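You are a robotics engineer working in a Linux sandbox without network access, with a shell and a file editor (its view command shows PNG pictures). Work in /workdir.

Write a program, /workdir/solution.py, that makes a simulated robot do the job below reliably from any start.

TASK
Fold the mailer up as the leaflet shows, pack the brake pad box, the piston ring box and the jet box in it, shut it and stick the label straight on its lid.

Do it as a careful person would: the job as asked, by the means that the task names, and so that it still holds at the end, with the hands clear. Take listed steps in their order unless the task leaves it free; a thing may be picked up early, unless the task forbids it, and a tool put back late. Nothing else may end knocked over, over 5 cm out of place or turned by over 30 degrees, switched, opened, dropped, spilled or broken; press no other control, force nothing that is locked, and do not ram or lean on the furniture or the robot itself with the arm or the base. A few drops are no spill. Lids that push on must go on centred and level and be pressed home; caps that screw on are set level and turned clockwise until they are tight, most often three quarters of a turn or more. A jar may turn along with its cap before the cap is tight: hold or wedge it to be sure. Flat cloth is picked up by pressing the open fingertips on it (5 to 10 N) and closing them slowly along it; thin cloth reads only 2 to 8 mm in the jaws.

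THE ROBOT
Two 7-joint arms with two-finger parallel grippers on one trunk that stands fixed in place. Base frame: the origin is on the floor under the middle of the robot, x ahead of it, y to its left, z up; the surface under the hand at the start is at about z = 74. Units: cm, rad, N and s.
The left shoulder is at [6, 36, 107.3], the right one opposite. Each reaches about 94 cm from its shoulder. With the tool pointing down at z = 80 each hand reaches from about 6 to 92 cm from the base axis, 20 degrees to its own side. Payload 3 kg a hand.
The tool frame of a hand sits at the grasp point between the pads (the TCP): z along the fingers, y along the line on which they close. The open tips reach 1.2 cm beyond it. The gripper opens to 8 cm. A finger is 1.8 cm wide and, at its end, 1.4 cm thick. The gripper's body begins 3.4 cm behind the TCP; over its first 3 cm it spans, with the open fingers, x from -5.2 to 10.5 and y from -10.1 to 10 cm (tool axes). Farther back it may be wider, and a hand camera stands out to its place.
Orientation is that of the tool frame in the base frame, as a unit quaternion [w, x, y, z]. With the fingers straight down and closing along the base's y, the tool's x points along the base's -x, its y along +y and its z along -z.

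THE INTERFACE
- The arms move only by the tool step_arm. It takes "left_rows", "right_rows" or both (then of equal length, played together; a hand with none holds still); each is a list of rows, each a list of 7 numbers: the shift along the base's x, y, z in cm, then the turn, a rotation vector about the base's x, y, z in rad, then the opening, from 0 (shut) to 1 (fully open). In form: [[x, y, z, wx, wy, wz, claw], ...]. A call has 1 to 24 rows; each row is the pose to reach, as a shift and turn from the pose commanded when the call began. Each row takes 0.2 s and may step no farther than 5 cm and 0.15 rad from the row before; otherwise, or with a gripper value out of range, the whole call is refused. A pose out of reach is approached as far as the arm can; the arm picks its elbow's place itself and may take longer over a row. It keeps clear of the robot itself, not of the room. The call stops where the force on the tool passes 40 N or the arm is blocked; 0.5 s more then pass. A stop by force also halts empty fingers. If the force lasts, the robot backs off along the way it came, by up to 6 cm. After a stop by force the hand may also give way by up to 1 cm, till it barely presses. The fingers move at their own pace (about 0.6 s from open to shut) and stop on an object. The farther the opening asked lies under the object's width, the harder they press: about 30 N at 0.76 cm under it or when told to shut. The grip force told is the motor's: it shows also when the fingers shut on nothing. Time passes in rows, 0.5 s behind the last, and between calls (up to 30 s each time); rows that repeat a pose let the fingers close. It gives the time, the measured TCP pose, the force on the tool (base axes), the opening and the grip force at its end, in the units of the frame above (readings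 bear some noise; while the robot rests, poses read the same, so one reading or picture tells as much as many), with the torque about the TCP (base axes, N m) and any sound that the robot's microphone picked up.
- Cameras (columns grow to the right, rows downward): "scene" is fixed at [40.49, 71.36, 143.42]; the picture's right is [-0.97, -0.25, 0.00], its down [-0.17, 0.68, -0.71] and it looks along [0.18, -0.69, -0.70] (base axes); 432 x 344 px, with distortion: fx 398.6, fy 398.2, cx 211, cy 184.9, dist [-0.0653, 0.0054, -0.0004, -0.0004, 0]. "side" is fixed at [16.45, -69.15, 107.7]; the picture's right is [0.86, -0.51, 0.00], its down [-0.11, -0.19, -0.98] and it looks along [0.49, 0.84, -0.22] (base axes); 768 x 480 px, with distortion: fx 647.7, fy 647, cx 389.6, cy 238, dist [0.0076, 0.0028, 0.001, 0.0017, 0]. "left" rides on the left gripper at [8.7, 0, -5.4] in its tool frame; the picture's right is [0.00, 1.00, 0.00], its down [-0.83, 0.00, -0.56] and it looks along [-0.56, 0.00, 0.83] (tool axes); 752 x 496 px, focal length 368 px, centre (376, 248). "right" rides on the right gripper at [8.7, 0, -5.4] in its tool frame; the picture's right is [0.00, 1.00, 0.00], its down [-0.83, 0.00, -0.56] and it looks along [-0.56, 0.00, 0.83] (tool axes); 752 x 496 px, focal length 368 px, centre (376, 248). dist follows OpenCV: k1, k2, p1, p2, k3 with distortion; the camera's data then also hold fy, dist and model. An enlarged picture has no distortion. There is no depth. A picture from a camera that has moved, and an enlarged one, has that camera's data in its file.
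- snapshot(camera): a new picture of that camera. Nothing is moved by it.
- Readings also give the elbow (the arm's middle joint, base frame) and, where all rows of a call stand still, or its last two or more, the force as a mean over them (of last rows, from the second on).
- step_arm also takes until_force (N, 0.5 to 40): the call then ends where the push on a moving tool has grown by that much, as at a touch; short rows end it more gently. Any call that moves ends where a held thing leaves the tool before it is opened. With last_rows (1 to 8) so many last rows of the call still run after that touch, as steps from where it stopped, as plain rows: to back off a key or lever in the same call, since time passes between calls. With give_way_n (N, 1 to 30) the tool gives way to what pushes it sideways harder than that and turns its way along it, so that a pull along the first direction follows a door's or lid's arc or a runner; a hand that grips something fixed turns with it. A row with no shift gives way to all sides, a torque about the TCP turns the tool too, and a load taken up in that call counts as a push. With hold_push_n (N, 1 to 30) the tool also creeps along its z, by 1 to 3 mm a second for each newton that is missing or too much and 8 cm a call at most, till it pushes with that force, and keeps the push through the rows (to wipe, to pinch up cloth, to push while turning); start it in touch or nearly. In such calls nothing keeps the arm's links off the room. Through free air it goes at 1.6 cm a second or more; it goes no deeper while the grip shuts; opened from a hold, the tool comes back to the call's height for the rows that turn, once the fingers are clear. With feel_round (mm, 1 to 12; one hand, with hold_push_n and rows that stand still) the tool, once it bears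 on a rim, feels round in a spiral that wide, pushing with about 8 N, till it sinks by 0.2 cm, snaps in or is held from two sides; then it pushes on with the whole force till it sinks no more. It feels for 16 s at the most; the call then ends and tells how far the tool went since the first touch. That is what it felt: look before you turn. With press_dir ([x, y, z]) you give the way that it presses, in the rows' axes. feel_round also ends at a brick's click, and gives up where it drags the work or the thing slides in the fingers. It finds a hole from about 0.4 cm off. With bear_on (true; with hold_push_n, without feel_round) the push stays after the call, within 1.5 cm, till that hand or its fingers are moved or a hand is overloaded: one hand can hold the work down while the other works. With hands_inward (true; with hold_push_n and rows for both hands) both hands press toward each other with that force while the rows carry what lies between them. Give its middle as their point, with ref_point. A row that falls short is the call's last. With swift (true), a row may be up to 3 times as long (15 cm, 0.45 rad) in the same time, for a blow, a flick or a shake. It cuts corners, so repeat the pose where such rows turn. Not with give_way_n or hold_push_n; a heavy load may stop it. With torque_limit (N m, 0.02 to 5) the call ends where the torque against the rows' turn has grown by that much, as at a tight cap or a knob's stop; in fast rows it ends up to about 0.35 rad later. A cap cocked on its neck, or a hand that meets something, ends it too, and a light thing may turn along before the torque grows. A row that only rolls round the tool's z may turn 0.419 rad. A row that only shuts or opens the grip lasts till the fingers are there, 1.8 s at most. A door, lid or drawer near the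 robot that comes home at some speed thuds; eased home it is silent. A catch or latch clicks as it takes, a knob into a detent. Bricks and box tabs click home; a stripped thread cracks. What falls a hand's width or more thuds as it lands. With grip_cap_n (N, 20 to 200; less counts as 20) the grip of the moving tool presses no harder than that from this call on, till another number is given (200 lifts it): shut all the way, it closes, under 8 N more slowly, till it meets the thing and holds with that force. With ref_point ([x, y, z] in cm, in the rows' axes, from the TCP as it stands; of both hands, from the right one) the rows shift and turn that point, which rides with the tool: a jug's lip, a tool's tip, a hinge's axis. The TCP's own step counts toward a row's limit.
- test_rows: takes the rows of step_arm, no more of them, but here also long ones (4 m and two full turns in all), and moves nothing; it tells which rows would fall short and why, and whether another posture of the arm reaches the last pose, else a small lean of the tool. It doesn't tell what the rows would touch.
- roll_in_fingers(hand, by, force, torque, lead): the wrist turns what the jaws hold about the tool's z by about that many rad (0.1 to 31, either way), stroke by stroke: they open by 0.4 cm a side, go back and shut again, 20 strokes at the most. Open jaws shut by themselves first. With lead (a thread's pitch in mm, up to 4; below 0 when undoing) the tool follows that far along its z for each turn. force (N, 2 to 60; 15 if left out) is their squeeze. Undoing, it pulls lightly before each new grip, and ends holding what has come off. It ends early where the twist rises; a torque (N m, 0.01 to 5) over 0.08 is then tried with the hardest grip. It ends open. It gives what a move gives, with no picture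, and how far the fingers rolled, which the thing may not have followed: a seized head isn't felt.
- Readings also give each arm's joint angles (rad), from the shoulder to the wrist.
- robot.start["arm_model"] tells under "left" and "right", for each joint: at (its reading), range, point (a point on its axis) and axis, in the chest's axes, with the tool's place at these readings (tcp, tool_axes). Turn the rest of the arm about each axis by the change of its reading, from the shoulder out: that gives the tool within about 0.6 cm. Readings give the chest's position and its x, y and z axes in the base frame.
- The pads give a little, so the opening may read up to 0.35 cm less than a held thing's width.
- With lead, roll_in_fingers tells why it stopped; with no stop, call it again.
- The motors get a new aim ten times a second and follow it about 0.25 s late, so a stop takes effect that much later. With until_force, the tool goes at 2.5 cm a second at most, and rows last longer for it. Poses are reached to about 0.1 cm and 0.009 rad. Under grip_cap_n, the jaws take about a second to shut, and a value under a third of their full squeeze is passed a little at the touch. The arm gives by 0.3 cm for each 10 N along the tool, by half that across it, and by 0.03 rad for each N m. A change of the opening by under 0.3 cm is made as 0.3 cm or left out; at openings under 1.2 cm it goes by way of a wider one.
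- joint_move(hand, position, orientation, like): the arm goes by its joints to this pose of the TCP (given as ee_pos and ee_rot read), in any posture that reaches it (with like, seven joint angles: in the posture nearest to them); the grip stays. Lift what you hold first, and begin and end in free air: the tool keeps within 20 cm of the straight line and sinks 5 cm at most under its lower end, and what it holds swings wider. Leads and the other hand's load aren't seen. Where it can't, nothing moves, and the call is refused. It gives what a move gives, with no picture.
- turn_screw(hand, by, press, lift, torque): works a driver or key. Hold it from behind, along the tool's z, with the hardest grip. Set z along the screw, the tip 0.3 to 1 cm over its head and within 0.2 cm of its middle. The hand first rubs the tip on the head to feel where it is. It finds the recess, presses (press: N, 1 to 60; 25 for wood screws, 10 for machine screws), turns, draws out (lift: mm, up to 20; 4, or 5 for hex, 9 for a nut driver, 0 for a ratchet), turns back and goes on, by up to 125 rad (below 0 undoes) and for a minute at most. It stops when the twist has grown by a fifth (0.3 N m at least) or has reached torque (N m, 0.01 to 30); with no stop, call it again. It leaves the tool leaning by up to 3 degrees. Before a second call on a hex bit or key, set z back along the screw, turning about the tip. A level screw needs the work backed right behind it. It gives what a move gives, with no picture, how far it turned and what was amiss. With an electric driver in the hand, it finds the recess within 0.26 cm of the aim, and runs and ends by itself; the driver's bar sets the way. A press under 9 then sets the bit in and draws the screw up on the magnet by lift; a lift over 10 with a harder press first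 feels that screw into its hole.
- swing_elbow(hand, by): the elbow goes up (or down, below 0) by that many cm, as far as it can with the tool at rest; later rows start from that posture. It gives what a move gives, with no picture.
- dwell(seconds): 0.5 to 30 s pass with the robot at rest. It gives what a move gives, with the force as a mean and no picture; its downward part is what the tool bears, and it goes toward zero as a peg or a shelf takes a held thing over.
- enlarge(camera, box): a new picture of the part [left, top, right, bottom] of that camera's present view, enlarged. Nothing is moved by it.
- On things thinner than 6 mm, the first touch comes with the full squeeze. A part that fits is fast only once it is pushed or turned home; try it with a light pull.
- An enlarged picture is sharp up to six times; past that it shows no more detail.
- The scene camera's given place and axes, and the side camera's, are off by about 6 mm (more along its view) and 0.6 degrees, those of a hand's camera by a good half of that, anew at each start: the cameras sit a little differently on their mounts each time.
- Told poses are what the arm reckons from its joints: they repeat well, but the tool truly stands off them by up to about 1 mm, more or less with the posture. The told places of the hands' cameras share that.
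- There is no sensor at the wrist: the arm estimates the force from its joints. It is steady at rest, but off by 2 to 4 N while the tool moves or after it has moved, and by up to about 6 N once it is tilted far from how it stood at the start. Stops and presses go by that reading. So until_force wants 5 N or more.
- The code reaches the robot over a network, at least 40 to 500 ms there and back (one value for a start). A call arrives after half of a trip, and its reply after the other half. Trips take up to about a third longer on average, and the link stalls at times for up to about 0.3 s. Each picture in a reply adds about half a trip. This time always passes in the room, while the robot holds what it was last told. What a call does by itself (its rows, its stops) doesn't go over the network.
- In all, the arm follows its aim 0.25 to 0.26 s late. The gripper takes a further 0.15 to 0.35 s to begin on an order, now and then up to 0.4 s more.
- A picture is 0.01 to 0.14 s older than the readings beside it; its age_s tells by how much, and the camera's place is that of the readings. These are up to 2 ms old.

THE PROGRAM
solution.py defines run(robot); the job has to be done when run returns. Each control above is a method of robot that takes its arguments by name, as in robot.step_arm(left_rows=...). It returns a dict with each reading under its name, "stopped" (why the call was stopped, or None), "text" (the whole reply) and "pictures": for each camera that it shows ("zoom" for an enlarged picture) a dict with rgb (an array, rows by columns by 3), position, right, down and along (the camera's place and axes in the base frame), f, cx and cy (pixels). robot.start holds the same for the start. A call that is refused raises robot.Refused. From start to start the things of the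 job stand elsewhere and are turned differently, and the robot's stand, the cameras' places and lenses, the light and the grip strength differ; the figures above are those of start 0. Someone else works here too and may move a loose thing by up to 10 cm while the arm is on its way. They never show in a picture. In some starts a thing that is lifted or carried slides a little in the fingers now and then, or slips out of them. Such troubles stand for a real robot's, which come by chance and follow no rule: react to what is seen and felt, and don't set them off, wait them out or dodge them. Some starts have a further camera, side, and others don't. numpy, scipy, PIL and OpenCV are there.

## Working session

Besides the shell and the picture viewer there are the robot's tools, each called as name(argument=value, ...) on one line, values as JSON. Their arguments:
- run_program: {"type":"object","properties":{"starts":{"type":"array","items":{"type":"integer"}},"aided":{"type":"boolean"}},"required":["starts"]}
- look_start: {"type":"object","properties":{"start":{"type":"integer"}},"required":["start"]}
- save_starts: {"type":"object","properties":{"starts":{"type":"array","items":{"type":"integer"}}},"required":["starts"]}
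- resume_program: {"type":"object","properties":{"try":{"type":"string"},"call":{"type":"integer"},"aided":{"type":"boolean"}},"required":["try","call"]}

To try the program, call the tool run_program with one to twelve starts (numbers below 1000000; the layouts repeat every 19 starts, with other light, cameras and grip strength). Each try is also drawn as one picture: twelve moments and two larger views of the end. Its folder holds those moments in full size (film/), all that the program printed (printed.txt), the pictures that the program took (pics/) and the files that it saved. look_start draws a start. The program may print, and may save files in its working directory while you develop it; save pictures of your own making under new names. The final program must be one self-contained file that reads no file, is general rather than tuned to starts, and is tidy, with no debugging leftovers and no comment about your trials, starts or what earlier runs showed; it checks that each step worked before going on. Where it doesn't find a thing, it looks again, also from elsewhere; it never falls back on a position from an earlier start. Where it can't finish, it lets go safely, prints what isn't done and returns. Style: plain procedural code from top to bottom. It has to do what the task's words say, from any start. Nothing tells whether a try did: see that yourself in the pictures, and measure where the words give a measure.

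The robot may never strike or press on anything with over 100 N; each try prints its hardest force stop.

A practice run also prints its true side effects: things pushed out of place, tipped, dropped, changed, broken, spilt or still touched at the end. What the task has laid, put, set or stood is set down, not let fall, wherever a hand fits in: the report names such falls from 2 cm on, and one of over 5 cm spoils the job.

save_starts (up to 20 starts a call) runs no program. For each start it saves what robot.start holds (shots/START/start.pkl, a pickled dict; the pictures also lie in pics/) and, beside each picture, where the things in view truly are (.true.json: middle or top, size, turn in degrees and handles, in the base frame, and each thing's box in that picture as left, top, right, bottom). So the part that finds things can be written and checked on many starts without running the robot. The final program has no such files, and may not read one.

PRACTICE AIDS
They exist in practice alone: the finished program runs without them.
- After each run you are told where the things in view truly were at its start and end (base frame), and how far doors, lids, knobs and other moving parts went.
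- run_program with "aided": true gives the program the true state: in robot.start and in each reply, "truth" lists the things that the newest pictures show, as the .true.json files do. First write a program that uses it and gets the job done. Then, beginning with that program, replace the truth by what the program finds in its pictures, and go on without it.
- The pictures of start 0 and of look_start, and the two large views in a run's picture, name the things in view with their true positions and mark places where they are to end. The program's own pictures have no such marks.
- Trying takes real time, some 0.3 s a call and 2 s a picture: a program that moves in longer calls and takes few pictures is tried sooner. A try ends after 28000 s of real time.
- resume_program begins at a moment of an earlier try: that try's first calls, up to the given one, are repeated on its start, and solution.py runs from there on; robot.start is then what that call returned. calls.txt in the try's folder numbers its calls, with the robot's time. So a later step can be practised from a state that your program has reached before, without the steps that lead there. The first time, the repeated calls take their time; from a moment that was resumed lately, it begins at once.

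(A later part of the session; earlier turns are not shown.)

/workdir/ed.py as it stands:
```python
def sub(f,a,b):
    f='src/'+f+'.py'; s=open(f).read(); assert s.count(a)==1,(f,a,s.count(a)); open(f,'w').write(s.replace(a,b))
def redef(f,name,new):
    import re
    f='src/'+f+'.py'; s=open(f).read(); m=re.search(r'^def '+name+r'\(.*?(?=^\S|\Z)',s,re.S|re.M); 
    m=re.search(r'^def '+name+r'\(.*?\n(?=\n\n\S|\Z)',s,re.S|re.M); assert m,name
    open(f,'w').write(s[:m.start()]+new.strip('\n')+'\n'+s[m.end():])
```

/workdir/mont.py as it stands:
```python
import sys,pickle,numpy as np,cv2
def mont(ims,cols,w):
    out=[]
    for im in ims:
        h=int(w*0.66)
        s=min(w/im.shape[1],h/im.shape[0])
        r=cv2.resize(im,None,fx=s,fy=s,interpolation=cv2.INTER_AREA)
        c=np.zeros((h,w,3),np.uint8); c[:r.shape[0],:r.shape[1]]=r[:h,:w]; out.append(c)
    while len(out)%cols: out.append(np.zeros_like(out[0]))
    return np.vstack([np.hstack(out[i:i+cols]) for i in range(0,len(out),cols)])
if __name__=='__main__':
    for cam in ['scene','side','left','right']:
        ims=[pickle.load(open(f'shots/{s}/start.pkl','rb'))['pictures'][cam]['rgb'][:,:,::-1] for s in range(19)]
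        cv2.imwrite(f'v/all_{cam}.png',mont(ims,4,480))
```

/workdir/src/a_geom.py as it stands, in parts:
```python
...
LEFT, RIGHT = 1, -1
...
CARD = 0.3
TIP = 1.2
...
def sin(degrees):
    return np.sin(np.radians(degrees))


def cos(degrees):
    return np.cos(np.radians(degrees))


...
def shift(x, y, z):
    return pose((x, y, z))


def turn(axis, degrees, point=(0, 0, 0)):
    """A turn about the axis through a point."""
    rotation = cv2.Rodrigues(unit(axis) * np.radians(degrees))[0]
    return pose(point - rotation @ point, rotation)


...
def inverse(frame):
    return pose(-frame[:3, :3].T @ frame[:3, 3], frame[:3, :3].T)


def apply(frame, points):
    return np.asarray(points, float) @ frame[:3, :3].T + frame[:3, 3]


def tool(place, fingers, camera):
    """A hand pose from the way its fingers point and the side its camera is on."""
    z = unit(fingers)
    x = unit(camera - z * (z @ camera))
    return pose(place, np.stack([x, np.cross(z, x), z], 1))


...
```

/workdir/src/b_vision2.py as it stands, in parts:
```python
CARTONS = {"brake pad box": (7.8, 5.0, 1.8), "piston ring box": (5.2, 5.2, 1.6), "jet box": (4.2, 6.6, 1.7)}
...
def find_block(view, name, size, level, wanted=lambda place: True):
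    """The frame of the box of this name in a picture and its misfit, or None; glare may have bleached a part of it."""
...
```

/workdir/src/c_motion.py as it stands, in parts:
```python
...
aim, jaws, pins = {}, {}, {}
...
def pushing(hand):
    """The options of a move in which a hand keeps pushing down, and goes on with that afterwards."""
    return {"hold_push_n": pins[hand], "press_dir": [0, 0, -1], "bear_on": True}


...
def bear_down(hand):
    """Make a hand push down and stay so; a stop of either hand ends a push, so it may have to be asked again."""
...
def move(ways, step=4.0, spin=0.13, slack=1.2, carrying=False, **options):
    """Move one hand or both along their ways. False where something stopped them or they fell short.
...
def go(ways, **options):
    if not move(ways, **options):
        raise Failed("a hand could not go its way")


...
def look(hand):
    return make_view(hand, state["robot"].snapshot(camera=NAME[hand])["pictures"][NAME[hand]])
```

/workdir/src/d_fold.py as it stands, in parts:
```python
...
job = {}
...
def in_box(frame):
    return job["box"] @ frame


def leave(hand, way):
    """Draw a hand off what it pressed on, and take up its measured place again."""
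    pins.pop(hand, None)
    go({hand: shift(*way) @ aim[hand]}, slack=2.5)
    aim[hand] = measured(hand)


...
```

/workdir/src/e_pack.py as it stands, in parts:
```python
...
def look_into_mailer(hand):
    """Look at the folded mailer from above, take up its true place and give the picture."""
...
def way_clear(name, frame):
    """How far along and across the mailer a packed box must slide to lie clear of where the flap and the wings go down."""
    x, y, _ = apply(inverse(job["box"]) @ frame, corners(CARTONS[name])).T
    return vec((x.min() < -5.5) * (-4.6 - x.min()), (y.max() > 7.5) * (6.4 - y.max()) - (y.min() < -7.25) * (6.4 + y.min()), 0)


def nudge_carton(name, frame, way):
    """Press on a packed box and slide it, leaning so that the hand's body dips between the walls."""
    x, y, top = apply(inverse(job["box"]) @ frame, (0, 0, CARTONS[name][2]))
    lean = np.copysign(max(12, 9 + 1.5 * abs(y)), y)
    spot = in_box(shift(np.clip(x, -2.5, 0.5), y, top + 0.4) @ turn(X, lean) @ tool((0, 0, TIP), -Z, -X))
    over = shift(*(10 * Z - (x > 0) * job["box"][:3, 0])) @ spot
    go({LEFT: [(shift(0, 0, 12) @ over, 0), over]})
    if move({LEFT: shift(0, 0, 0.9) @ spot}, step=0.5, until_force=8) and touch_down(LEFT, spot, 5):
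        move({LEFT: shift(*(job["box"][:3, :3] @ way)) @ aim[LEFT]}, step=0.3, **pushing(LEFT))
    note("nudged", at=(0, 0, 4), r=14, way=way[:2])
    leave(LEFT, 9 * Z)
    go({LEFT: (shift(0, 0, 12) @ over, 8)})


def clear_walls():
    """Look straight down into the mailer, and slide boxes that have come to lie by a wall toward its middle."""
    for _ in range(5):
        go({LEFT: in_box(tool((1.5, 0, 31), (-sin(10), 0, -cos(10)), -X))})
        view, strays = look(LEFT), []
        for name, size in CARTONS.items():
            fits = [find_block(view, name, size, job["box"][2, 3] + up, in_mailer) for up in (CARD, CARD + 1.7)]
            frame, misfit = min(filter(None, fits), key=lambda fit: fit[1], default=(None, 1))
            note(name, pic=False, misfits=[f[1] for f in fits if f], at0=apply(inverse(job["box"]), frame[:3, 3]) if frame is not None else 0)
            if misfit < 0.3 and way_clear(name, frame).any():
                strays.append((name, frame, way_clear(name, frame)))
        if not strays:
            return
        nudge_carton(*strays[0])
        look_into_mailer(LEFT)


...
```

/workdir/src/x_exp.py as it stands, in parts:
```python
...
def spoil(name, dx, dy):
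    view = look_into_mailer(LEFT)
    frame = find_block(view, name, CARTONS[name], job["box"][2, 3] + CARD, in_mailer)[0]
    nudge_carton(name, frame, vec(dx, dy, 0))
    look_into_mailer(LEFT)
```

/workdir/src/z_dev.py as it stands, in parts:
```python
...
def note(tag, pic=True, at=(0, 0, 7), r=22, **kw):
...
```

```bash
cd /workdir && ls runs/116_start146/pics | grep left.png | tr '\n' ' '; sed -n 20,51p src/b_vision2.py; python3 - <<'E'
from mont import *
import glob,json
fs=[f for f in sorted(glob.glob('runs/116_start146/pics/*_left.png'))]
ims=[]
for f in fs[:9]:
    im=cv2.imread(f)[0:330,150:620].copy(); cv2.putText(im,f.split('/')[-1],(5,25),0,0.8,(0,255,255),2); ims.append(im)
cv2.imwrite('v/a.png',mont(ims,3,470))
E
```

```text
369_left.png 371_left.png 377_left.png 389_left.png 391_left.png 402_left.png 404_left.png 419_left.png 421_left.png 435_left.png 437_left.png 461_left.png 
def colours(view, wood):
    """How much redder than green, greener than blue and brighter than the table's wood each pixel is."""
    red, green, blue = np.moveaxis(np.log((cv2.GaussianBlur(view["rgb"], (0, 0), 0.9) + 4) / (wood + 4)), -1, 0)
    return red - green, green - blue, green


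def wood_colour(view):
    red, green, blue = np.moveaxis(cv2.GaussianBlur(view["rgb"], (0, 0), 2) + 1, -1, 0)
    brown = (red > 1.05 * green) & (red < 1.6 * green) & (green > 1.25 * blue)
    brown[int(FINGER_ROW * len(brown)):] = False
    if brown.sum() < 500:
        return np.median(view["rgb"], (0, 1))
    darker = brown & (green < 1.35 * np.percentile(green[brown], 15))
    return np.median(view["rgb"][darker], 0)


def disc(pixels):
    return cv2.getStructuringElement(cv2.MORPH_ELLIPSE, (2 * int(pixels / 2) + 1,) * 2)


def colour_mask(view, name, scale):
    redder, greener, brighter = colours(view, wood_colour(view))
    if name == "brake pad box":
        return (redder > 0.32) & (greener < -0.1)
    if name == "jet box":
        deep = cv2.medianBlur(np.uint8((greener > 0.4) & (brighter > 0) & (redder < 0.2)), 3)
        return (deep > 0) | (greener > 0.17) & (brighter > 0.8) & (redder < 0.1) & (cv2.dilate(deep, disc(3 * scale)) > 0)
    deep = cv2.morphologyEx(np.uint8(redder + greener < -1.15), cv2.MORPH_OPEN, disc(3))
    return (redder + greener < -0.8) & (cv2.dilate(deep, disc(5 * scale)) > 0)
```

View /workdir/v/a.png

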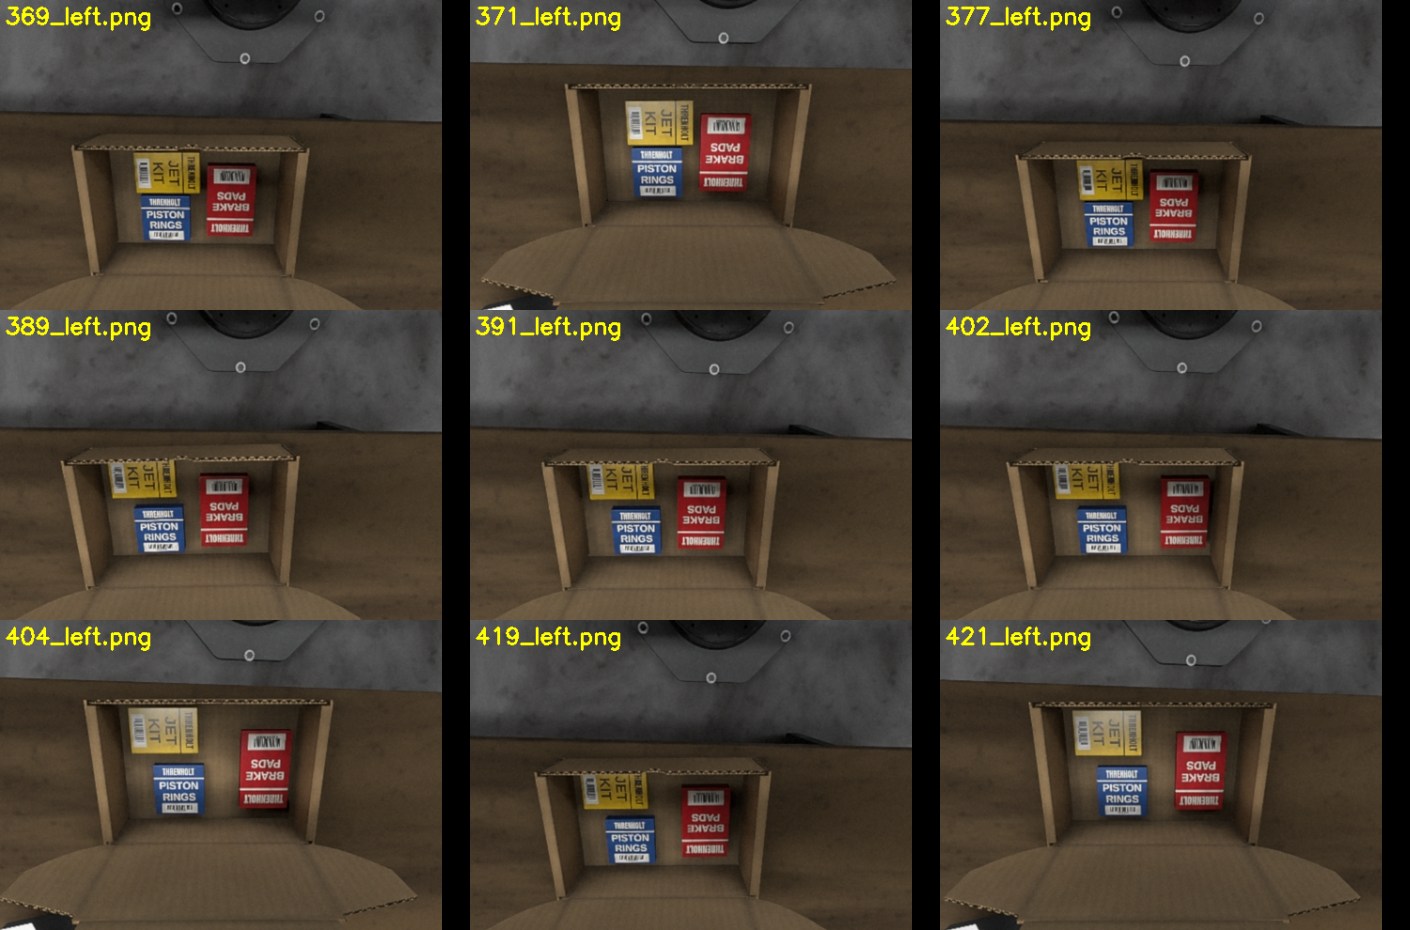

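```bash
cd /workdir && python3 - <<'E'
exec(open('ed.py').read())
sub('e_pack','(x.min() < -5.5) * (-4.6 - x.min())','(x.min() < -5.25) * (-4.5 - x.min())')
redef('e_pack','nudge_carton','''
def nudge_carton(name, frame, way):
    """Press on a packed box and slide it, leaning so that the hand's body dips between the walls."""
    x, y, top = apply(inverse(job["box"]) @ frame, (0, 0, CARTONS[name][2]))
    lean = np.copysign(max(12, 9 + 1.5 * abs(y)), y)
    spot = in_box(shift(np.clip(x, -2.5, 0.5), y, top) @ turn(X, lean) @ tool((0, 0, TIP), -Z, -X))
    over = shift(*(10 * Z - (x > 0) * job["box"][:3, 0])) @ spot
    go({LEFT: [(shift(0, 0, 12) @ over, 0), over]})
    if not move({LEFT: [shift(0, 0, 3) @ spot, shift(0, 0, -1) @ spot]}, step=0.3, until_force=6):
        pins[LEFT] = 6
        bear_down(LEFT)
        move({LEFT: shift(*(job["box"][:3, :3] @ way)) @ aim[LEFT]}, step=0.3, **pushing(LEFT))
    note("nudged", at=(0, 0, 4), r=14, way=way[:2])
    leave(LEFT, 9 * Z)
    go({LEFT: (shift(0, 0, 12) @ over, 8)})
''')
redef('e_pack','clear_walls','''
def clear_walls(view):
    """Look into the mailer from over its corner too, and slide boxes that have come to lie by a wall toward its middle."""
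    for _ in range(5):
        go({LEFT: in_box(tool((1, 8.5, 31), (-sin(10), 0, -cos(10)), -X))})
        views, strays = (look(LEFT), view), []
        for name, size in CARTONS.items():
            fits = (find_block(seen, name, size, job["box"][2, 3] + CARD, in_mailer) for seen in views)
            frame = next((fit[0] for fit in fits if fit and fit[1] < 0.25), None)
            note(name, pic=False, misfits=[(find_block(seen, name, size, job["box"][2, 3] + CARD, in_mailer) or (0, 9))[1] * 10 for seen in views], at0=apply(inverse(job["box"]), frame[:3, 3]) if frame is not None else 0)
            if frame is not None and way_clear(name, frame).any():
                strays.append((name, frame, way_clear(name, frame)))
        if not strays:
            return
        nudge_carton(*strays[0])
        view = look_into_mailer(LEFT)
''')
sub('e_pack','    clear_walls()\n','    clear_walls(view)\n')
E
python3 build.py "clear_walls(look_into_mailer(LEFT));spoil('piston ring box',0,-2.6);clear_walls(look_into_mailer( LEFT));go_park(LEFT);move_mailer_in..push_lid_down(LEFT)" 116_start146 spoilbrakepadbox022 '{"boxes":True}' || ls runs/116_start146/ | grep spoil
```

```text
ck_spoilbrake2pad2box022.pkl
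ck_spoiljet2box-13-24.pklTraceback (most recent call last):
  File "/workdir/build.py", line 11, in <module>
    raw=open(f'runs/{rest[0]}/ck_{rest[1]}.pkl','rb').read(); res=base64.b64encode(zlib.compress(raw)).decode(); print('resume',rest[0],'call',pickle.loads(raw)['n'])
        ~~~~^^^^^^^^^^^^^^^^^^^^^^^^^^^^^^^^^^^^^^^^^
FileNotFoundError: [Errno 2] No such file or directory: 'runs/116_start146/ck_spoilbrakepadbox022.pkl'
```

```bash
cd /workdir && ls && ls runs | tail -15 && cat src/e_pack.py
```

```text
bak
build.py
chk.py
conf.py
dry.py
e1.py
ed.py
endpics.py
final.py
geo.py
jl.py
kin.py
lay.pkl
lg.sh
lib0.py
lint.py
load.py
mont.py
ortho.py
pics
probe.py
runs
shots
solution.py
src
start0
summ.py
t_alike.py
t_box.py
t_chk.py
t_col.py
t_draw.py
t_flip.py
t_lab.py
t_lay.py
t_leaf.py
t_leaf2.py
t_leaf3.py
t_left.py
t_mail.py
t_pack.py
t_place.py
t_room.py
t_shift.py
t_shut.py
t_vis.py
v
vis0.py
108_start145
108_start146
108_start147
108_start148
108_start149
108_start150
108_start151
109_start151
110_start151
111_start146
112_start151
113_start151
114_start151
115_start146
116_start146


# ---------------------------------------------------------------- packing

# Where each box goes on the mailer's floor, and how far in front of its middle it is gripped.
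SLOTS = {"brake pad box": (0.3, 3.4, 0.0), "jet box": (-2.75, -2.75, -0.2), "piston ring box": (2.4, -3.1, 1.9)}


def hand_blocks(width):
    """The hand as blocks in its own frame, each as lows and highs."""
    half = width / 2
    blocks = [((-2.1, -10.1, -5), (2.1, 10.1, -3.4)), ((-3.2, -10.1, -10), (3.2, 10.1, -5)), ((3, -2.2, -9.5), (10.5, 2.2, -3.5)),
              ((-5.2, -1.7, -8.5), (0, 1.7, -4.5)), ((-5, -5, -28), (5, 5, -10))]
    for side in (1, -1):
        blocks += [((-0.9, side * half, -1.2), (0.9, side * (half + FINGER), TIP)),
                   ((-1, side * half, -3.4), (1, side * (half + 2.4), -1.2))]
    return np.sort(np.array(blocks, float), 1)


def clearance(frame, width, points):
    blocks = hand_blocks(width)
    outside = np.abs(apply(inverse(frame), points)[:, None] - blocks.mean(1)) - (blocks[:, 1] - blocks[:, 0]) / 2
    return float((np.linalg.norm(outside.clip(0), axis=2) + outside.max(2).clip(None, 0)).min())


def filled(frame, low, high, spacing=0.7):
    axes = [np.linspace(a, b, int((b - a) / spacing) + 2) for a, b in zip(low, high)]
    return apply(frame, np.stack(np.meshgrid(*axes), -1).reshape(-1, 3))


def leaflet_points(view):
    """Points in the leaflet, which shows as a large pale patch at the back and leans away from its foot."""
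    level, cell = job["box"][2, 3], 0.5
    xs, ys = job["edge"][0, 3] + np.arange(30, 62, cell), np.arange(-20, 60, cell)
    redder, greener, brighter = colours(view, wood_colour(view))
    view = {**view, "pale": np.float32((redder + greener < -0.2) & (brighter > 0.6))}
    pale, seen = plan_view(view, "pale", shift(0, 0, level), xs, ys)
    count, parts, sizes, _ = cv2.connectedComponentsWithStats(np.uint8(seen & (pale > 0.5)))
    wide = [k for k in range(1, count) if sizes[k, cv2.CC_STAT_WIDTH] * cell > 14]
    rows, columns = np.nonzero(np.isin(parts, wide))
    feet = [(xs[rows[columns == column].min()], ys[column]) for column in np.unique(columns)]
    points = [(x + 0.25 * height + back, y + askew * height, level + height)
              for x, y in feet for height in range(1, 30, 2) for back, askew in ((0, 0), (2, 0.1), (2, -0.1), (4, 0))]
    return np.array(points).reshape(-1, 3)


def obstacles(name, boxes, leaflet):
    """Points in the leaflet, in the wall behind the table, in the mailer's body, wings and flap, and in the other boxes."""
    mailer = (((-6.3, -10, 0), (6.3, 10, RIM)), ((5.5, -14.9, 7), (7.5, 14.9, 19)), ((5.5, -8.3, 19), (7.5, 8.3, 26)))
    others = [filled(frame, *corners(CARTONS[other])[[0, 6]]) for other, frame in boxes.items() if other != name]
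    wall = filled(shift(job["edge"][0, 3] + TABLE_DEPTH, 0, TABLE), (0, -10, 0), (2, 50, 30), 2.1)
    return np.vstack([leaflet, wall] + [filled(job["box"], *part, 1.2) for part in mailer] + others)


def room_for(frame, width, points):
    """How far the left hand, on its way down to a pose, and its wrist and forearm stay from these points."""
    back = unit(SHOULDER - frame[:2, 3])
    arm = [apply(frame, (0, 0, -21)) + vec(*(way * back), 0.2 * (way - 9)) for way in (9, 17, 25, 33)]
    hand = [clearance(shift(0, 0, up) @ frame, width, points) for up in (0, 4, 8)]
    return min(np.linalg.norm(points[:, None] - arm, axis=2).min() - 8, *hand)


def carton_grip(name, frame):
    """The hand on a box, so high that the box hangs well below the fingertips."""
    return frame @ tool((-SLOTS[name][2], 0, CARTONS[name][2] - 0.85 + TIP), -Z, -X)


def open_for(name):
    return CARTONS[name][1] + 1.2


def best_grip(name, boxes, leaflet):
    """Of the ways round in which a box fits its slot, the one that leaves the hand most room; and that room."""
    points, choices = obstacles(name, boxes, leaflet), []
    for angle in range(0, 360, 90 if CARTONS[name][0] == CARTONS[name][1] else 180):
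        grip = carton_grip(name, boxes[name] @ turn(Z, angle))
        roll = np.degrees(attitude(grip)[2])
        if -100 < roll < 160:
            choices.append((min(room_for(grip, open_for(name), points), 1.2) - abs(roll - 45) / 900, grip))
    return max(choices, key=lambda choice: choice[0])


def stretch(frame):
    return np.linalg.norm(frame[:2, 3] - SHOULDER)


def high_above(frame):
    """A pose high enough to clear the lid, over this one or as near to that as the arm reaches."""
    share = max(0, 1 - 68 / stretch(frame))
    return shift(*(share * (SHOULDER - frame[:2, 3])), 28) @ frame


def fingertips_at(place, points):
    """The pose with most room in which the shut fingers touch a place, leaning outward as far as the reach asks."""
    far, outward = stretch(pose(place)), unit(place[:2] - SHOULDER)
    spots = [tool(place, vec(*(sin(slant) * outward), -cos(slant)), vec(cos(roll), sin(roll), 0)) @ shift(0, 0, -TIP)
             for slant in ([20, 0] if far < 72 else [20, 28] if far < 83 else [28]) for roll in (180, 90, 150, 120)]
    return max(spots, key=lambda spot: min(2, room_for(spot, 0, points)))


def reach_for(spot):
    """Bring the shut left hand to just over a pose, feeling its way over the last stretch; whether it got there."""
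    return (move({LEFT: [(high_above(spot), 0), spot @ shift(0, 0, -10)]})
            and move({LEFT: shift(0, 0, 0.9) @ spot}, step=0.5, until_force=12))


def draw_carton(name, boxes, leaflet):
    """Press on a box that is out of reach or hemmed in, and slide it to where it can be gripped."""
    points, top = obstacles(name, boxes, leaflet), apply(boxes[name], (0, 0, CARTONS[name][2] + 0.3))
    top[:2] += np.clip(stretch(boxes[name]) - 86, 0, 1.6) * unit(SHOULDER - top[:2])
    spot = fingertips_at(top, points)

    def room(way):
        moved = shift(*way) @ boxes[name]
        gap = min(np.linalg.norm(points - top - share * way, axis=1).min() for share in (0.5, 1)) - 4
        grip = best_grip(name, {**boxes, name: moved}, leaflet)[0]
        return min(0.8, 76 - stretch(moved), gap, grip, room_for(shift(*way) @ spot, 0, points)) - abs(way[1]) / 100

    ways = [length * vec(cos(angle), sin(angle), 0) for length in (6, 9) for angle in range(0, 360, 30)]
    outermost = max(top[1], job["box"][1, 3] + 28)
    way = max((way for way in ways if top[1] + way[1] < outermost + 0.1 and top[0] + way[0] > job["edge"][0, 3] + 6), key=room)
    if reach_for(spot) and touch_down(LEFT, spot, 7):
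        move({LEFT: shift(*way) @ aim[LEFT]}, step=0.6, **pushing(LEFT))
    note("drawn", at=apply(inverse(job["box"]), top), r=20, way=way[:2], room=room(way), spot=room_for(spot, 0, points), x=spot[:3, 0], z=spot[:3, 2])
    leave(LEFT, 5 * Z - 2 * aim[LEFT][:3, 2])


def tip_over(name, frame, height, boxes, leaflet):
    """Push a box that has come to stand on its edge near its top, toward the freer side, till it lies flat again."""
    points, foot = obstacles(name, boxes, leaflet), frame[:3, 3]
    way = max((frame[:3, 0], -frame[:3, 0]),
              key=lambda way: min(4, np.linalg.norm(points - foot - 4 * way, axis=1).min()) - way[1] / 10)
    spot = fingertips_at(foot - 4 * way + (height - 1) * Z, points)
    if reach_for(spot):
        move({LEFT: [spot, shift(*(4.5 * way)) @ spot]}, step=0.5, until_force=8)
    note("tipped", at=apply(inverse(job["box"]), foot), r=20, way=way[:2])
    leave(LEFT, 5 * Z)


def look_into_mailer(hand):
    """Look at the folded mailer from above, take up its true place and give the picture."""
    for reach, aside, height in ((3, 2, 30), (11, 2, 30), (11, 5, 33), (11, -1, 32)):
        go({hand: in_box(tool((-4, aside * hand, height), (-sin(10), 0, -cos(10)), -X))})
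        view = look(hand)
        frame, share = find_mailer(view, job["box"], reach)
        if share > 0.6:
            moved = np.linalg.norm(frame[:3, 3] - job["box"][:3, 3])
            job["box"] = frame
            if moved < 2.5:
                return view
    raise Failed("the folded mailer was not found")


def in_mailer(places):
    return np.all(np.abs(apply(inverse(job["box"]), places)[..., :2]) < (HALF_DEPTH, HALF_WIDTH), -1)


def shows_inside(view, name):
    """Whether a part of a box shows in the mailer, however it lies there."""
    pixels = np.argwhere(cv2.medianBlur(np.uint8(colour_mask(view, name, 10)), 5))[:, ::-1]
    return in_mailer(on_level(view, pixels, job["box"][2, 3] + 2)).sum() > 150


def find_cartons(names):
    """Look over the table, from several places if need be, for boxes that lie flat, boxes on edge and the leaflet."""
    level, lying, standing, leaflet = job["box"][2, 3], {}, {}, []

    def wanted(place):
        return not in_mailer(place) and 0 < place[0] - job["edge"][0, 3] < TABLE_DEPTH and place[1] > job["box"][1, 3] - 15

    for x, y in ((11, 27), (2, 22), (18, 10), (18, 38)):
        go({LEFT: (in_box(tool((x, y, 40), -Z, -X)), 8)})
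        view = look(LEFT)
        leaflet.append(leaflet_points(view))
        for name in [name for name in names if name not in lying]:
            length, width, height = CARTONS[name]
            sizes = (length, width, height), (height, length, width), (height, width, length)
            flat, *on_edge = [find_block(view, name, size, level, wanted) or (None, 1) for size in sizes]
            for (frame, misfit), size in zip(on_edge, sizes[1:]):
                if misfit < min(0.15, flat[1] / 3):
                    standing[name] = frame, size[2]
            if flat[1] < 0.35:
                lying[name] = flat[0]
        if len(lying) == len(names):
            break
    return lying, [(name, *standing[name]) for name in standing if name not in lying], np.vstack(leaflet)


def pick_carton(name, boxes, leaflet):
    """Look from close by at a box, which lies on the table or on another box, and take it; whether the hand holds it."""
    def near(place):
        return np.linalg.norm(place - boxes[name][:3, 3]) < 4.5

    grip = best_grip(name, boxes, leaflet)[1]
    go({LEFT: [(high_above(grip), 8), shift(0, 0, 12) @ grip]})
    for _ in range(2):
        view = look(LEFT)
        fit, stacked = (find_block(view, name, CARTONS[name], job["box"][2, 3] + up, near) for up in (0, 1.7))
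        if not fit:
            return False
        if stacked and stacked[1] < min(0.1, fit[1] - 0.03):
            fit = stacked
        if fit[1] < 0.25:
            boxes[name] = fit[0]
        room, grip = best_grip(name, boxes, leaflet)
        if room < 0:
            return False
        go({LEFT: shift(0, 0, 5) @ grip})
    note("hover", pic=False, xy=fit[0][:3, 3], yaw=yaw_of(fit[0]), misfit=fit[1])
    go({LEFT: (shift(0, 0, 1.6) @ grip, open_for(name))})
    if move({LEFT: grip}, step=0.4, until_force=8):
        set_jaws(LEFT, 0, grip_cap_n=20)
    move({LEFT: shift(0, 0, 3) @ grip}, step=1.0, carrying=True)
    return holds(name)


def holds(name):
    return abs(opening(LEFT) - CARTONS[name][1]) < 0.6


def carry_carton(name):
    """Carry the held box low over the table, round the lid's wing to the mailer's side; whether it is still held."""
    height = aim[LEFT][2, 3] - job["box"][2, 3]
    behind, beside = (in_box(tool((x, 23, height), -Z, Y)) for x in (19, -1))
    away = shift(*(0.3 * difference(aim[LEFT], behind)[0])) @ aim[LEFT]
    return move({LEFT: [away, behind, beside]}, step=3, carrying=True) and holds(name)


def place_carton(name, push):
    """Lower the held box into its slot, leaning so that the hand's body dips between the walls, and push it back."""
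    x, y, _ = SLOTS[name]
    frame = shift(x, y, CARD + 1.15) @ turn(X, 9 * np.sign(y))
    grip = in_box(carton_grip(name, frame))
    over = shift(*(8 * Z - 1.5 * (x > 0) * job["box"][:3, 0])) @ grip
    outside = pose(apply(job["box"], (-1, 17, 0)) + (over[2, 3] - job["box"][2, 3]) * Z, over[:3, :3])
    if not move({LEFT: [shift(0, 0, 3) @ aim[LEFT], outside]}, step=3, carrying=True) or not holds(name):
        return
    if move({LEFT: [over, shift(0, 0, 6.5) @ grip]}, step=3, carrying=True) and holds(name):
        move({LEFT: grip}, step=0.5, until_force=8)
        go({LEFT: shift(*(push * job["box"][:3, 0])) @ aim[LEFT]}, step=0.2)
        note("lowered")
        set_jaws(LEFT, CARTONS[name][1] + 0.6)
        go({LEFT: [shift(0, 0, 7) @ aim[LEFT], over]}, step=1.5)


def set_down():
    """Give empty jaws time to shut; lower a box that the left hand still holds till it stands, and let go of it."""
    wait(1.5)
    if opening(LEFT) > 3:
        move({LEFT: shift(0, 0, job["box"][2, 3] + 1.9 - aim[LEFT][2, 3]) @ aim[LEFT]}, step=0.5, until_force=8)
    set_jaws(LEFT, 8)


def way_clear(name, frame):
    """How far along and across the mailer a packed box must slide to lie clear of where the flap and the wings go down."""
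    x, y, _ = apply(inverse(job["box"]) @ frame, corners(CARTONS[name])).T
    return vec((x.min() < -5.25) * (-4.5 - x.min()), (y.max() > 7.5) * (6.4 - y.max()) - (y.min() < -7.25) * (6.4 + y.min()), 0)


def nudge_carton(name, frame, way):
    """Press on a packed box and slide it, leaning so that the hand's body dips between the walls."""
    x, y, top = apply(inverse(job["box"]) @ frame, (0, 0, CARTONS[name][2]))
    lean = np.copysign(max(12, 9 + 1.5 * abs(y)), y)
    spot = in_box(shift(np.clip(x, -2.5, 0.5), y, top) @ turn(X, lean) @ tool((0, 0, TIP), -Z, -X))
    over = shift(*(10 * Z - (x > 0) * job["box"][:3, 0])) @ spot
    go({LEFT: [(shift(0, 0, 12) @ over, 0), over]})
    if not move({LEFT: [shift(0, 0, 3) @ spot, shift(0, 0, -1) @ spot]}, step=0.3, until_force=6):
        pins[LEFT] = 6
        bear_down(LEFT)
        move({LEFT: shift(*(job["box"][:3, :3] @ way)) @ aim[LEFT]}, step=0.3, **pushing(LEFT))
    note("nudged", at=(0, 0, 4), r=14, way=way[:2])
    leave(LEFT, 9 * Z)
    go({LEFT: (shift(0, 0, 12) @ over, 8)})


def clear_walls(view):
    """Look into the mailer from over its corner too, and slide boxes that have come to lie by a wall toward its middle."""
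    for _ in range(5):
        go({LEFT: in_box(tool((1, 8.5, 31), (-sin(10), 0, -cos(10)), -X))})
        views, strays = (look(LEFT), view), []
        for name, size in CARTONS.items():
            fits = (find_block(seen, name, size, job["box"][2, 3] + CARD, in_mailer) for seen in views)
            frame = next((fit[0] for fit in fits if fit and fit[1] < 0.25), None)
            note(name, pic=False, misfits=[(find_block(seen, name, size, job["box"][2, 3] + CARD, in_mailer) or (0, 9))[1] * 10 for seen in views], at0=apply(inverse(job["box"]), frame[:3, 3]) if frame is not None else 0)
            if frame is not None and way_clear(name, frame).any():
                strays.append((name, frame, way_clear(name, frame)))
        if not strays:
            return
        nudge_carton(*strays[0])
        view = look_into_mailer(LEFT)


def make_room():
    """Slide the folded mailer to the right, so that its lid stands clear of the left arm's way to the boxes."""
    go_park(LEFT)
    place = job["box"] @ shift(0, -max(8, job["box"][1, 3] + 2), 0)
    while not within_reach(RIGHT, apply(place, (-9, -10.5, 0))):
        place = place @ shift(0, 0.5, 0)
    slide_mailer(RIGHT, place)


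def pack():
    """Put the boxes in one by one, in their order where there is room to grip them, until all are seen inside."""
    misses = 0
    for attempt in range(16):
        unwind(LEFT, 0.6)
        view = look_into_mailer(LEFT)
        missing = [name for name in CARTONS if not find_block(view, name, CARTONS[name], job["box"][2, 3] + CARD, in_mailer)]
        boxes, standing, leaflet = find_cartons(missing) if missing else ({}, [], None)
        if not boxes and not standing:
            missing = [name for name in missing if not shows_inside(view, name)]
            break
        rooms = {name: min(0.2, best_grip(name, boxes, leaflet)[0]) for name in CARTONS if name in boxes}
        name = max(rooms, key=rooms.get, default=None)
        note("chosen", pic=False, rooms=list(rooms.values()), standing=len(standing), leaf=len(leaflet))
        if standing and (attempt % 2 or not boxes):
            tip_over(*standing[0], boxes, leaflet)
        elif rooms[name] < 0.2 or stretch(boxes[name]) > 77.5 or misses > 1:
            draw_carton(name, boxes, leaflet)
            misses = 0
        else:
            misses = 0 if pick_carton(name, boxes, leaflet) else misses + 1
            if not misses and carry_carton(name):
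                place_carton(name, 0.6 if missing == ["jet box"] else 0)
        if jaws[LEFT] == 0:
            set_down()
        go({LEFT: high_above(aim[LEFT])})
    if missing:
        raise Failed("not packed: the " + " and the ".join(missing))
    clear_walls(view)
    go_park(LEFT)
```

```bash
cd /workdir && cat build.py && cat src/z_dev.py && wc -l runs/116_start146/calls.txt && tail -40 runs/116_start146/calls.txt | cut -c1-150; ls runs/116_start146
```

```text
import sys,glob,pickle,base64,zlib
# usage: build.py "stage1;stage2" [try ck] [opts]
ALL='survey;locate_label;drag_to_edge;take_front_wall;crease_back_wall;fold_front_ears;fold_back_ears;fold_side_wall(RIGHT,2);hold_front_wall(RIGHT);release_back_wall(LEFT);slide_back;fold_side_wall(LEFT,1);make_room;let_go_of_front_wall(RIGHT);pack;move_mailer_in;fold_wings;fold_flap(LEFT);release_wing(RIGHT);lower_lid(LEFT);push_lid_down(LEFT);go_park(LEFT);take_label;look_into_mailer(LEFT);go_park( LEFT);lay_label;press_label;check_label'.split(';')
def expand(t):
    if '..' not in t: return [t]
    a,b=t.split('..'); return ALL[ALL.index(a) if a else 0:ALL.index(b)+1 if b else None]
stages=[x for t in sys.argv[1].split(';') for x in expand(t)]; res=''; opts='{}'
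rest=sys.argv[2:]
if rest and rest[-1].startswith('{'): opts=rest.pop()
if rest:
    raw=open(f'runs/{rest[0]}/ck_{rest[1]}.pkl','rb').read(); res=base64.b64encode(zlib.compress(raw)).decode(); print('resume',rest[0],'call',pickle.loads(raw)['n'])
src=''.join(open(f).read() for f in sorted(glob.glob('src/[a-x]_*.py')))+open('src/z_dev.py').read()
src+=f'\nSTAGES={stages!r}\nRESUME={res!r}\nOPTS={opts}\n'
compile(src,'solution.py','exec'); open('solution.py','w').write(src)
import lint; lint.lint()


# ---------------------------------------------------------------- dev only
import pickle, base64, zlib, traceback
np.set_printoptions(precision=1, suppress=True, linewidth=200)
_print = print
def print(*a):
    with open("log.txt", "a") as f: _print(*a, file=f)
    if str(a[0]).startswith(("FAILED", "Not", "DONE")) or DEV.get("loud"): _print(*a)
DEV = {"n": 0, "ims": [], "cams": {}}
ABBR = {"front wall": "F", "back wall": "B", "lid": "lid", "tuck flap": "flap"}
for _s in ("left", "right"):
    for _k, _v in (("front ear", "fe"), ("back ear", "be"), ("outer wall", "o"), ("wall top", "t"), ("inner wall", "i"), ("lid wing", "w")):
        ABBR[_s + " " + _k] = _s[0].upper() + _v


class Counter:
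    def __init__(self, robot): self.r = robot; self.Refused = robot.Refused; self.start = robot.start
    def __getattr__(self, name):
        def call(**kw):
            out = getattr(self.r, name)(**kw); DEV["n"] += 1
            if name in ("step_arm", "joint_move", "swing_elbow"):
                with open("joints.txt", "a") as f:
                    _print(DEV["n"], traceback.extract_stack()[-4].name, *np.round(np.concatenate([out[h + k] for h in ("left", "right") for k in ("_joint angles", "_ee_pos", "_ee_rot")]), 3).tolist(), file=f)
                lines = [l for l in out["text"].split("\n") if l and not l.startswith(("clock", "left_", "right_", "chest", "left joints", "right joints", "truth"))]
                t = " ".join(lines)
                if (out["stopped"] and "until_force" not in kw) or any(w in t for w in ("short", "sound", "heard", "click", "thud")):
                    print("  #%d" % DEV["n"], (out["stopped"] or "")[:70], t.replace(out["stopped"] or "@", "").replace("; the commanded pose is now the measured one", "")[:200])
            return out
        return call


def note(tag, pic=True, at=(0, 0, 7), r=22, **kw):
    if not DEV.get("notes", True): return
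    robot = state["robot"]; name = DEV.get("cam", "side")
    c = DEV["cams"].get(name) or DEV["cams"]["scene"]; name = name if name in DEV["cams"] else "scene"
    p = apply(job["box"], at) - c["position"]; z = p @ c["along"]
    u = vec(c["cx"] + c["f"] * (p @ c["right"]) / z, c["cy"] + c["f"] * (p @ c["down"]) / z); s = r * c["f"] / z
    H, W = c["size"]; b = [max(0, u[0] - s), max(0, u[1] - s * .68), min(W, u[0] + s), min(H, u[1] + s * .68)]
    o = robot.enlarge(camera=name, box=[int(x) for x in b]); tr = o.get("truth", []); DEV["truth"] = {t["name"]: t for t in tr}
    txt = " ".join("%s=%.0f" % (ABBR.get(t["name"][7:], t["name"]), t["now"]) for t in sorted(tr, key=lambda t: t["name"]) if abs(t.get("now", 0)) > 1.5)
    txt = " ".join(w for w in txt.split() if w not in ("Li=98", "Ri=98", "Lo=90", "Ro=90", "Lt=81", "Rt=81", "Lbe=90", "Rbe=90", "Lfe=90", "Rfe=90", "F=90"))
    m = DEV["truth"].get("mailer")
    if m: txt += " M=%s" % np.array([*apply(inverse(job["box"]), m["centre"]), wrap(m["yaw"] + 90 - yaw_of(job["box"]), 180), m["tilt"]])
    if m and DEV.get("boxes"):
        F = upright(*m["centre"][:2], 74, yaw_of(job["box"]) + wrap(m["yaw"] + 90 - yaw_of(job["box"]), 180))
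        txt += " " + " ".join("%s%s" % (k[0], np.round(apply(inverse(F), DEV["truth"][k]["centre"]), 2).tolist()) for k in CARTONS if k in DEV["truth"] and in_mailer(DEV["truth"][k]["centre"]))
    print("[%d] %s: %s | L%s %.2f R%s %.2f" % (DEV["n"], tag, txt, np.round(force(LEFT)).astype(int), opening(LEFT), np.round(force(RIGHT)).astype(int), opening(RIGHT)),
          *["%s=%s" % (k, np.round(v, 2)) for k, v in kw.items()])
    save_ck(str(DEV["n"]))
    if pic:
        im = cv2.resize(np.ascontiguousarray(o["pictures"]["zoom"]["rgb"][:, :, ::-1]), (440, 300), interpolation=cv2.INTER_AREA)
        cv2.putText(im, "%d %s" % (DEV["n"], tag), (4, 16), 0, 0.55, (0, 255, 255), 1, cv2.LINE_AA)
        DEV["ims"].append(im); k = (len(DEV["ims"]) - 1) // 9; I = DEV["ims"][k * 9:]; I = I + [I[0] * 0] * (-len(I) % 3)
        cv2.imwrite("m%d.jpg" % k, np.vstack([np.hstack(I[i:i + 3]) for i in range(0, len(I), 3)]))


def run(robot):
    if RESUME:
        ck = pickle.loads(zlib.decompress(base64.b64decode(RESUME)))
        DEV.update(n=ck["n"], cams=ck["cams"]); begin(Counter(robot))
        job.update(ck["job"]); mount.update(ck["mount"]); aim.update(ck["aim"]); jaws.update(ck["jaws"]); pins.update(ck.get("pins", {}))
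    else:
        for k in ("side", "scene"):
            p = robot.start["pictures"].get(k)
            if p: DEV["cams"][k] = {**{q: np.array(p[q], float) for q in ("position", "right", "down", "along", "f", "cx", "cy")}, "size": p["rgb"].shape[:2]}
        begin(Counter(robot))
    DEV.update(OPTS)
    for name in STAGES:
        try: eval(name if "(" in name else name + "()")
        except (Failed, robot.Refused) as e:
            print("FAILED in", name, e, [f.lineno for f in traceback.extract_tb(e.__traceback__)][2:]); DEV["notes"] = True; note("failed"); return
        save_ck("".join(ch for ch in name.replace(" ", "2") if ch.isalnum() or ch in "_-"))


    print("DONE", DEV["n"])


def save_ck(name):
    pickle.dump(dict(n=DEV["n"], cams=DEV["cams"], job={k: v for k, v in job.items() if k != "survey"}, mount=mount, aim=aim, jaws=jaws, pins=pins), open("ck_%s.pkl" % name, "wb"))


def arms(tag=""):
    r = state["reply"]
    print(tag, *["%s j%s e%s f%s" % (n[0], np.round(r[n + "_joint angles"], 2).tolist(), np.round(r[n + "_elbow"]).astype(int), np.round(r[n + "_contact_force"]).astype(int)) for n in ("left", "right")])
498 runs/116_start146/calls.txt
459 1036.1 s enlarge
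460 1038.2 s step_arm
461 1039.7 s step_arm
462 1040.8 s step_arm
463 1045.1 s step_arm
464 1046.6 s step_arm
465 1048.0 s step_arm
466 1052.8 s step_arm
467 1054.9 s step_arm
468 1055.1 s enlarge
469 1057.8 s step_arm
470 1058.7 s step_arm
471 1061.2 s step_arm
472 1063.1 s step_arm
473 1063.3 s enlarge
474 1068.2 s step_arm
475 1070.2 s step_arm
476 1070.4 s enlarge
477 1072.9 s step_arm
478 1073.1 s enlarge
479 1074.1 s step_arm
480 1075.5 s step_arm
481 1077.5 s step_arm
482 1080.9 s step_arm
483 1083.1 s step_arm
484 1085.3 s step_arm
485 1085.6 s enlarge
486 1089.5 s dwell
487 1090.8 s step_arm
488 1095.5 s step_arm
489 1099.2 s step_arm
490 1099.5 s enlarge
491 1103.3 s dwell
492 1104.6 s step_arm
493 1109.3 s step_arm
494 1113.6 s step_arm
495 1113.8 s enlarge
496 1117.7 s dwell
497 1119.0 s step_arm
498 1119.2 s enlarge
calls.txt
ck_414.pkl
ck_423.pkl
ck_424.pkl
ck_425.pkl
ck_435.pkl
ck_448.pkl
ck_455.pkl
ck_456.pkl
ck_457.pkl
ck_464.pkl
ck_471.pkl
ck_472.pkl
ck_473.pkl
ck_480.pkl
ck_487.pkl
ck_488.pkl
ck_489.pkl
ck_496.pkl
ck_498.pkl
ck_515.pkl
ck_524.pkl
ck_530.pkl
ck_540.pkl
ck_549.pkl
ck_558.pkl
ck_567.pkl
ck_572.pkl
ck_575.pkl
ck_577.pkl
ck_584.pkl
ck_589.pkl
ck_594.pkl
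ck_597.pkl
ck_adoptNone0.pkl
ck_clear_walls2.pkl
ck_fold_flapLEFT.pkl
ck_fold_wings.pkl
ck_goLEFThigh_aboveaimLEFT.pkl
ck_go_parkLEFT.pkl
ck_lower_lidLEFT.pkl
ck_move_mailer_in.pkl
ck_pack.pkl
ck_release_wingRIGHT.pkl
ck_set_down.pkl
ck_spoilbrake2pad2box022.pkl
ck_spoiljet2box-13-24.pkl
film
film.png
joints.txt
log.txt
m0.jpg
m1.jpg
m2.jpg
pics
printed.txt
solution.py
```

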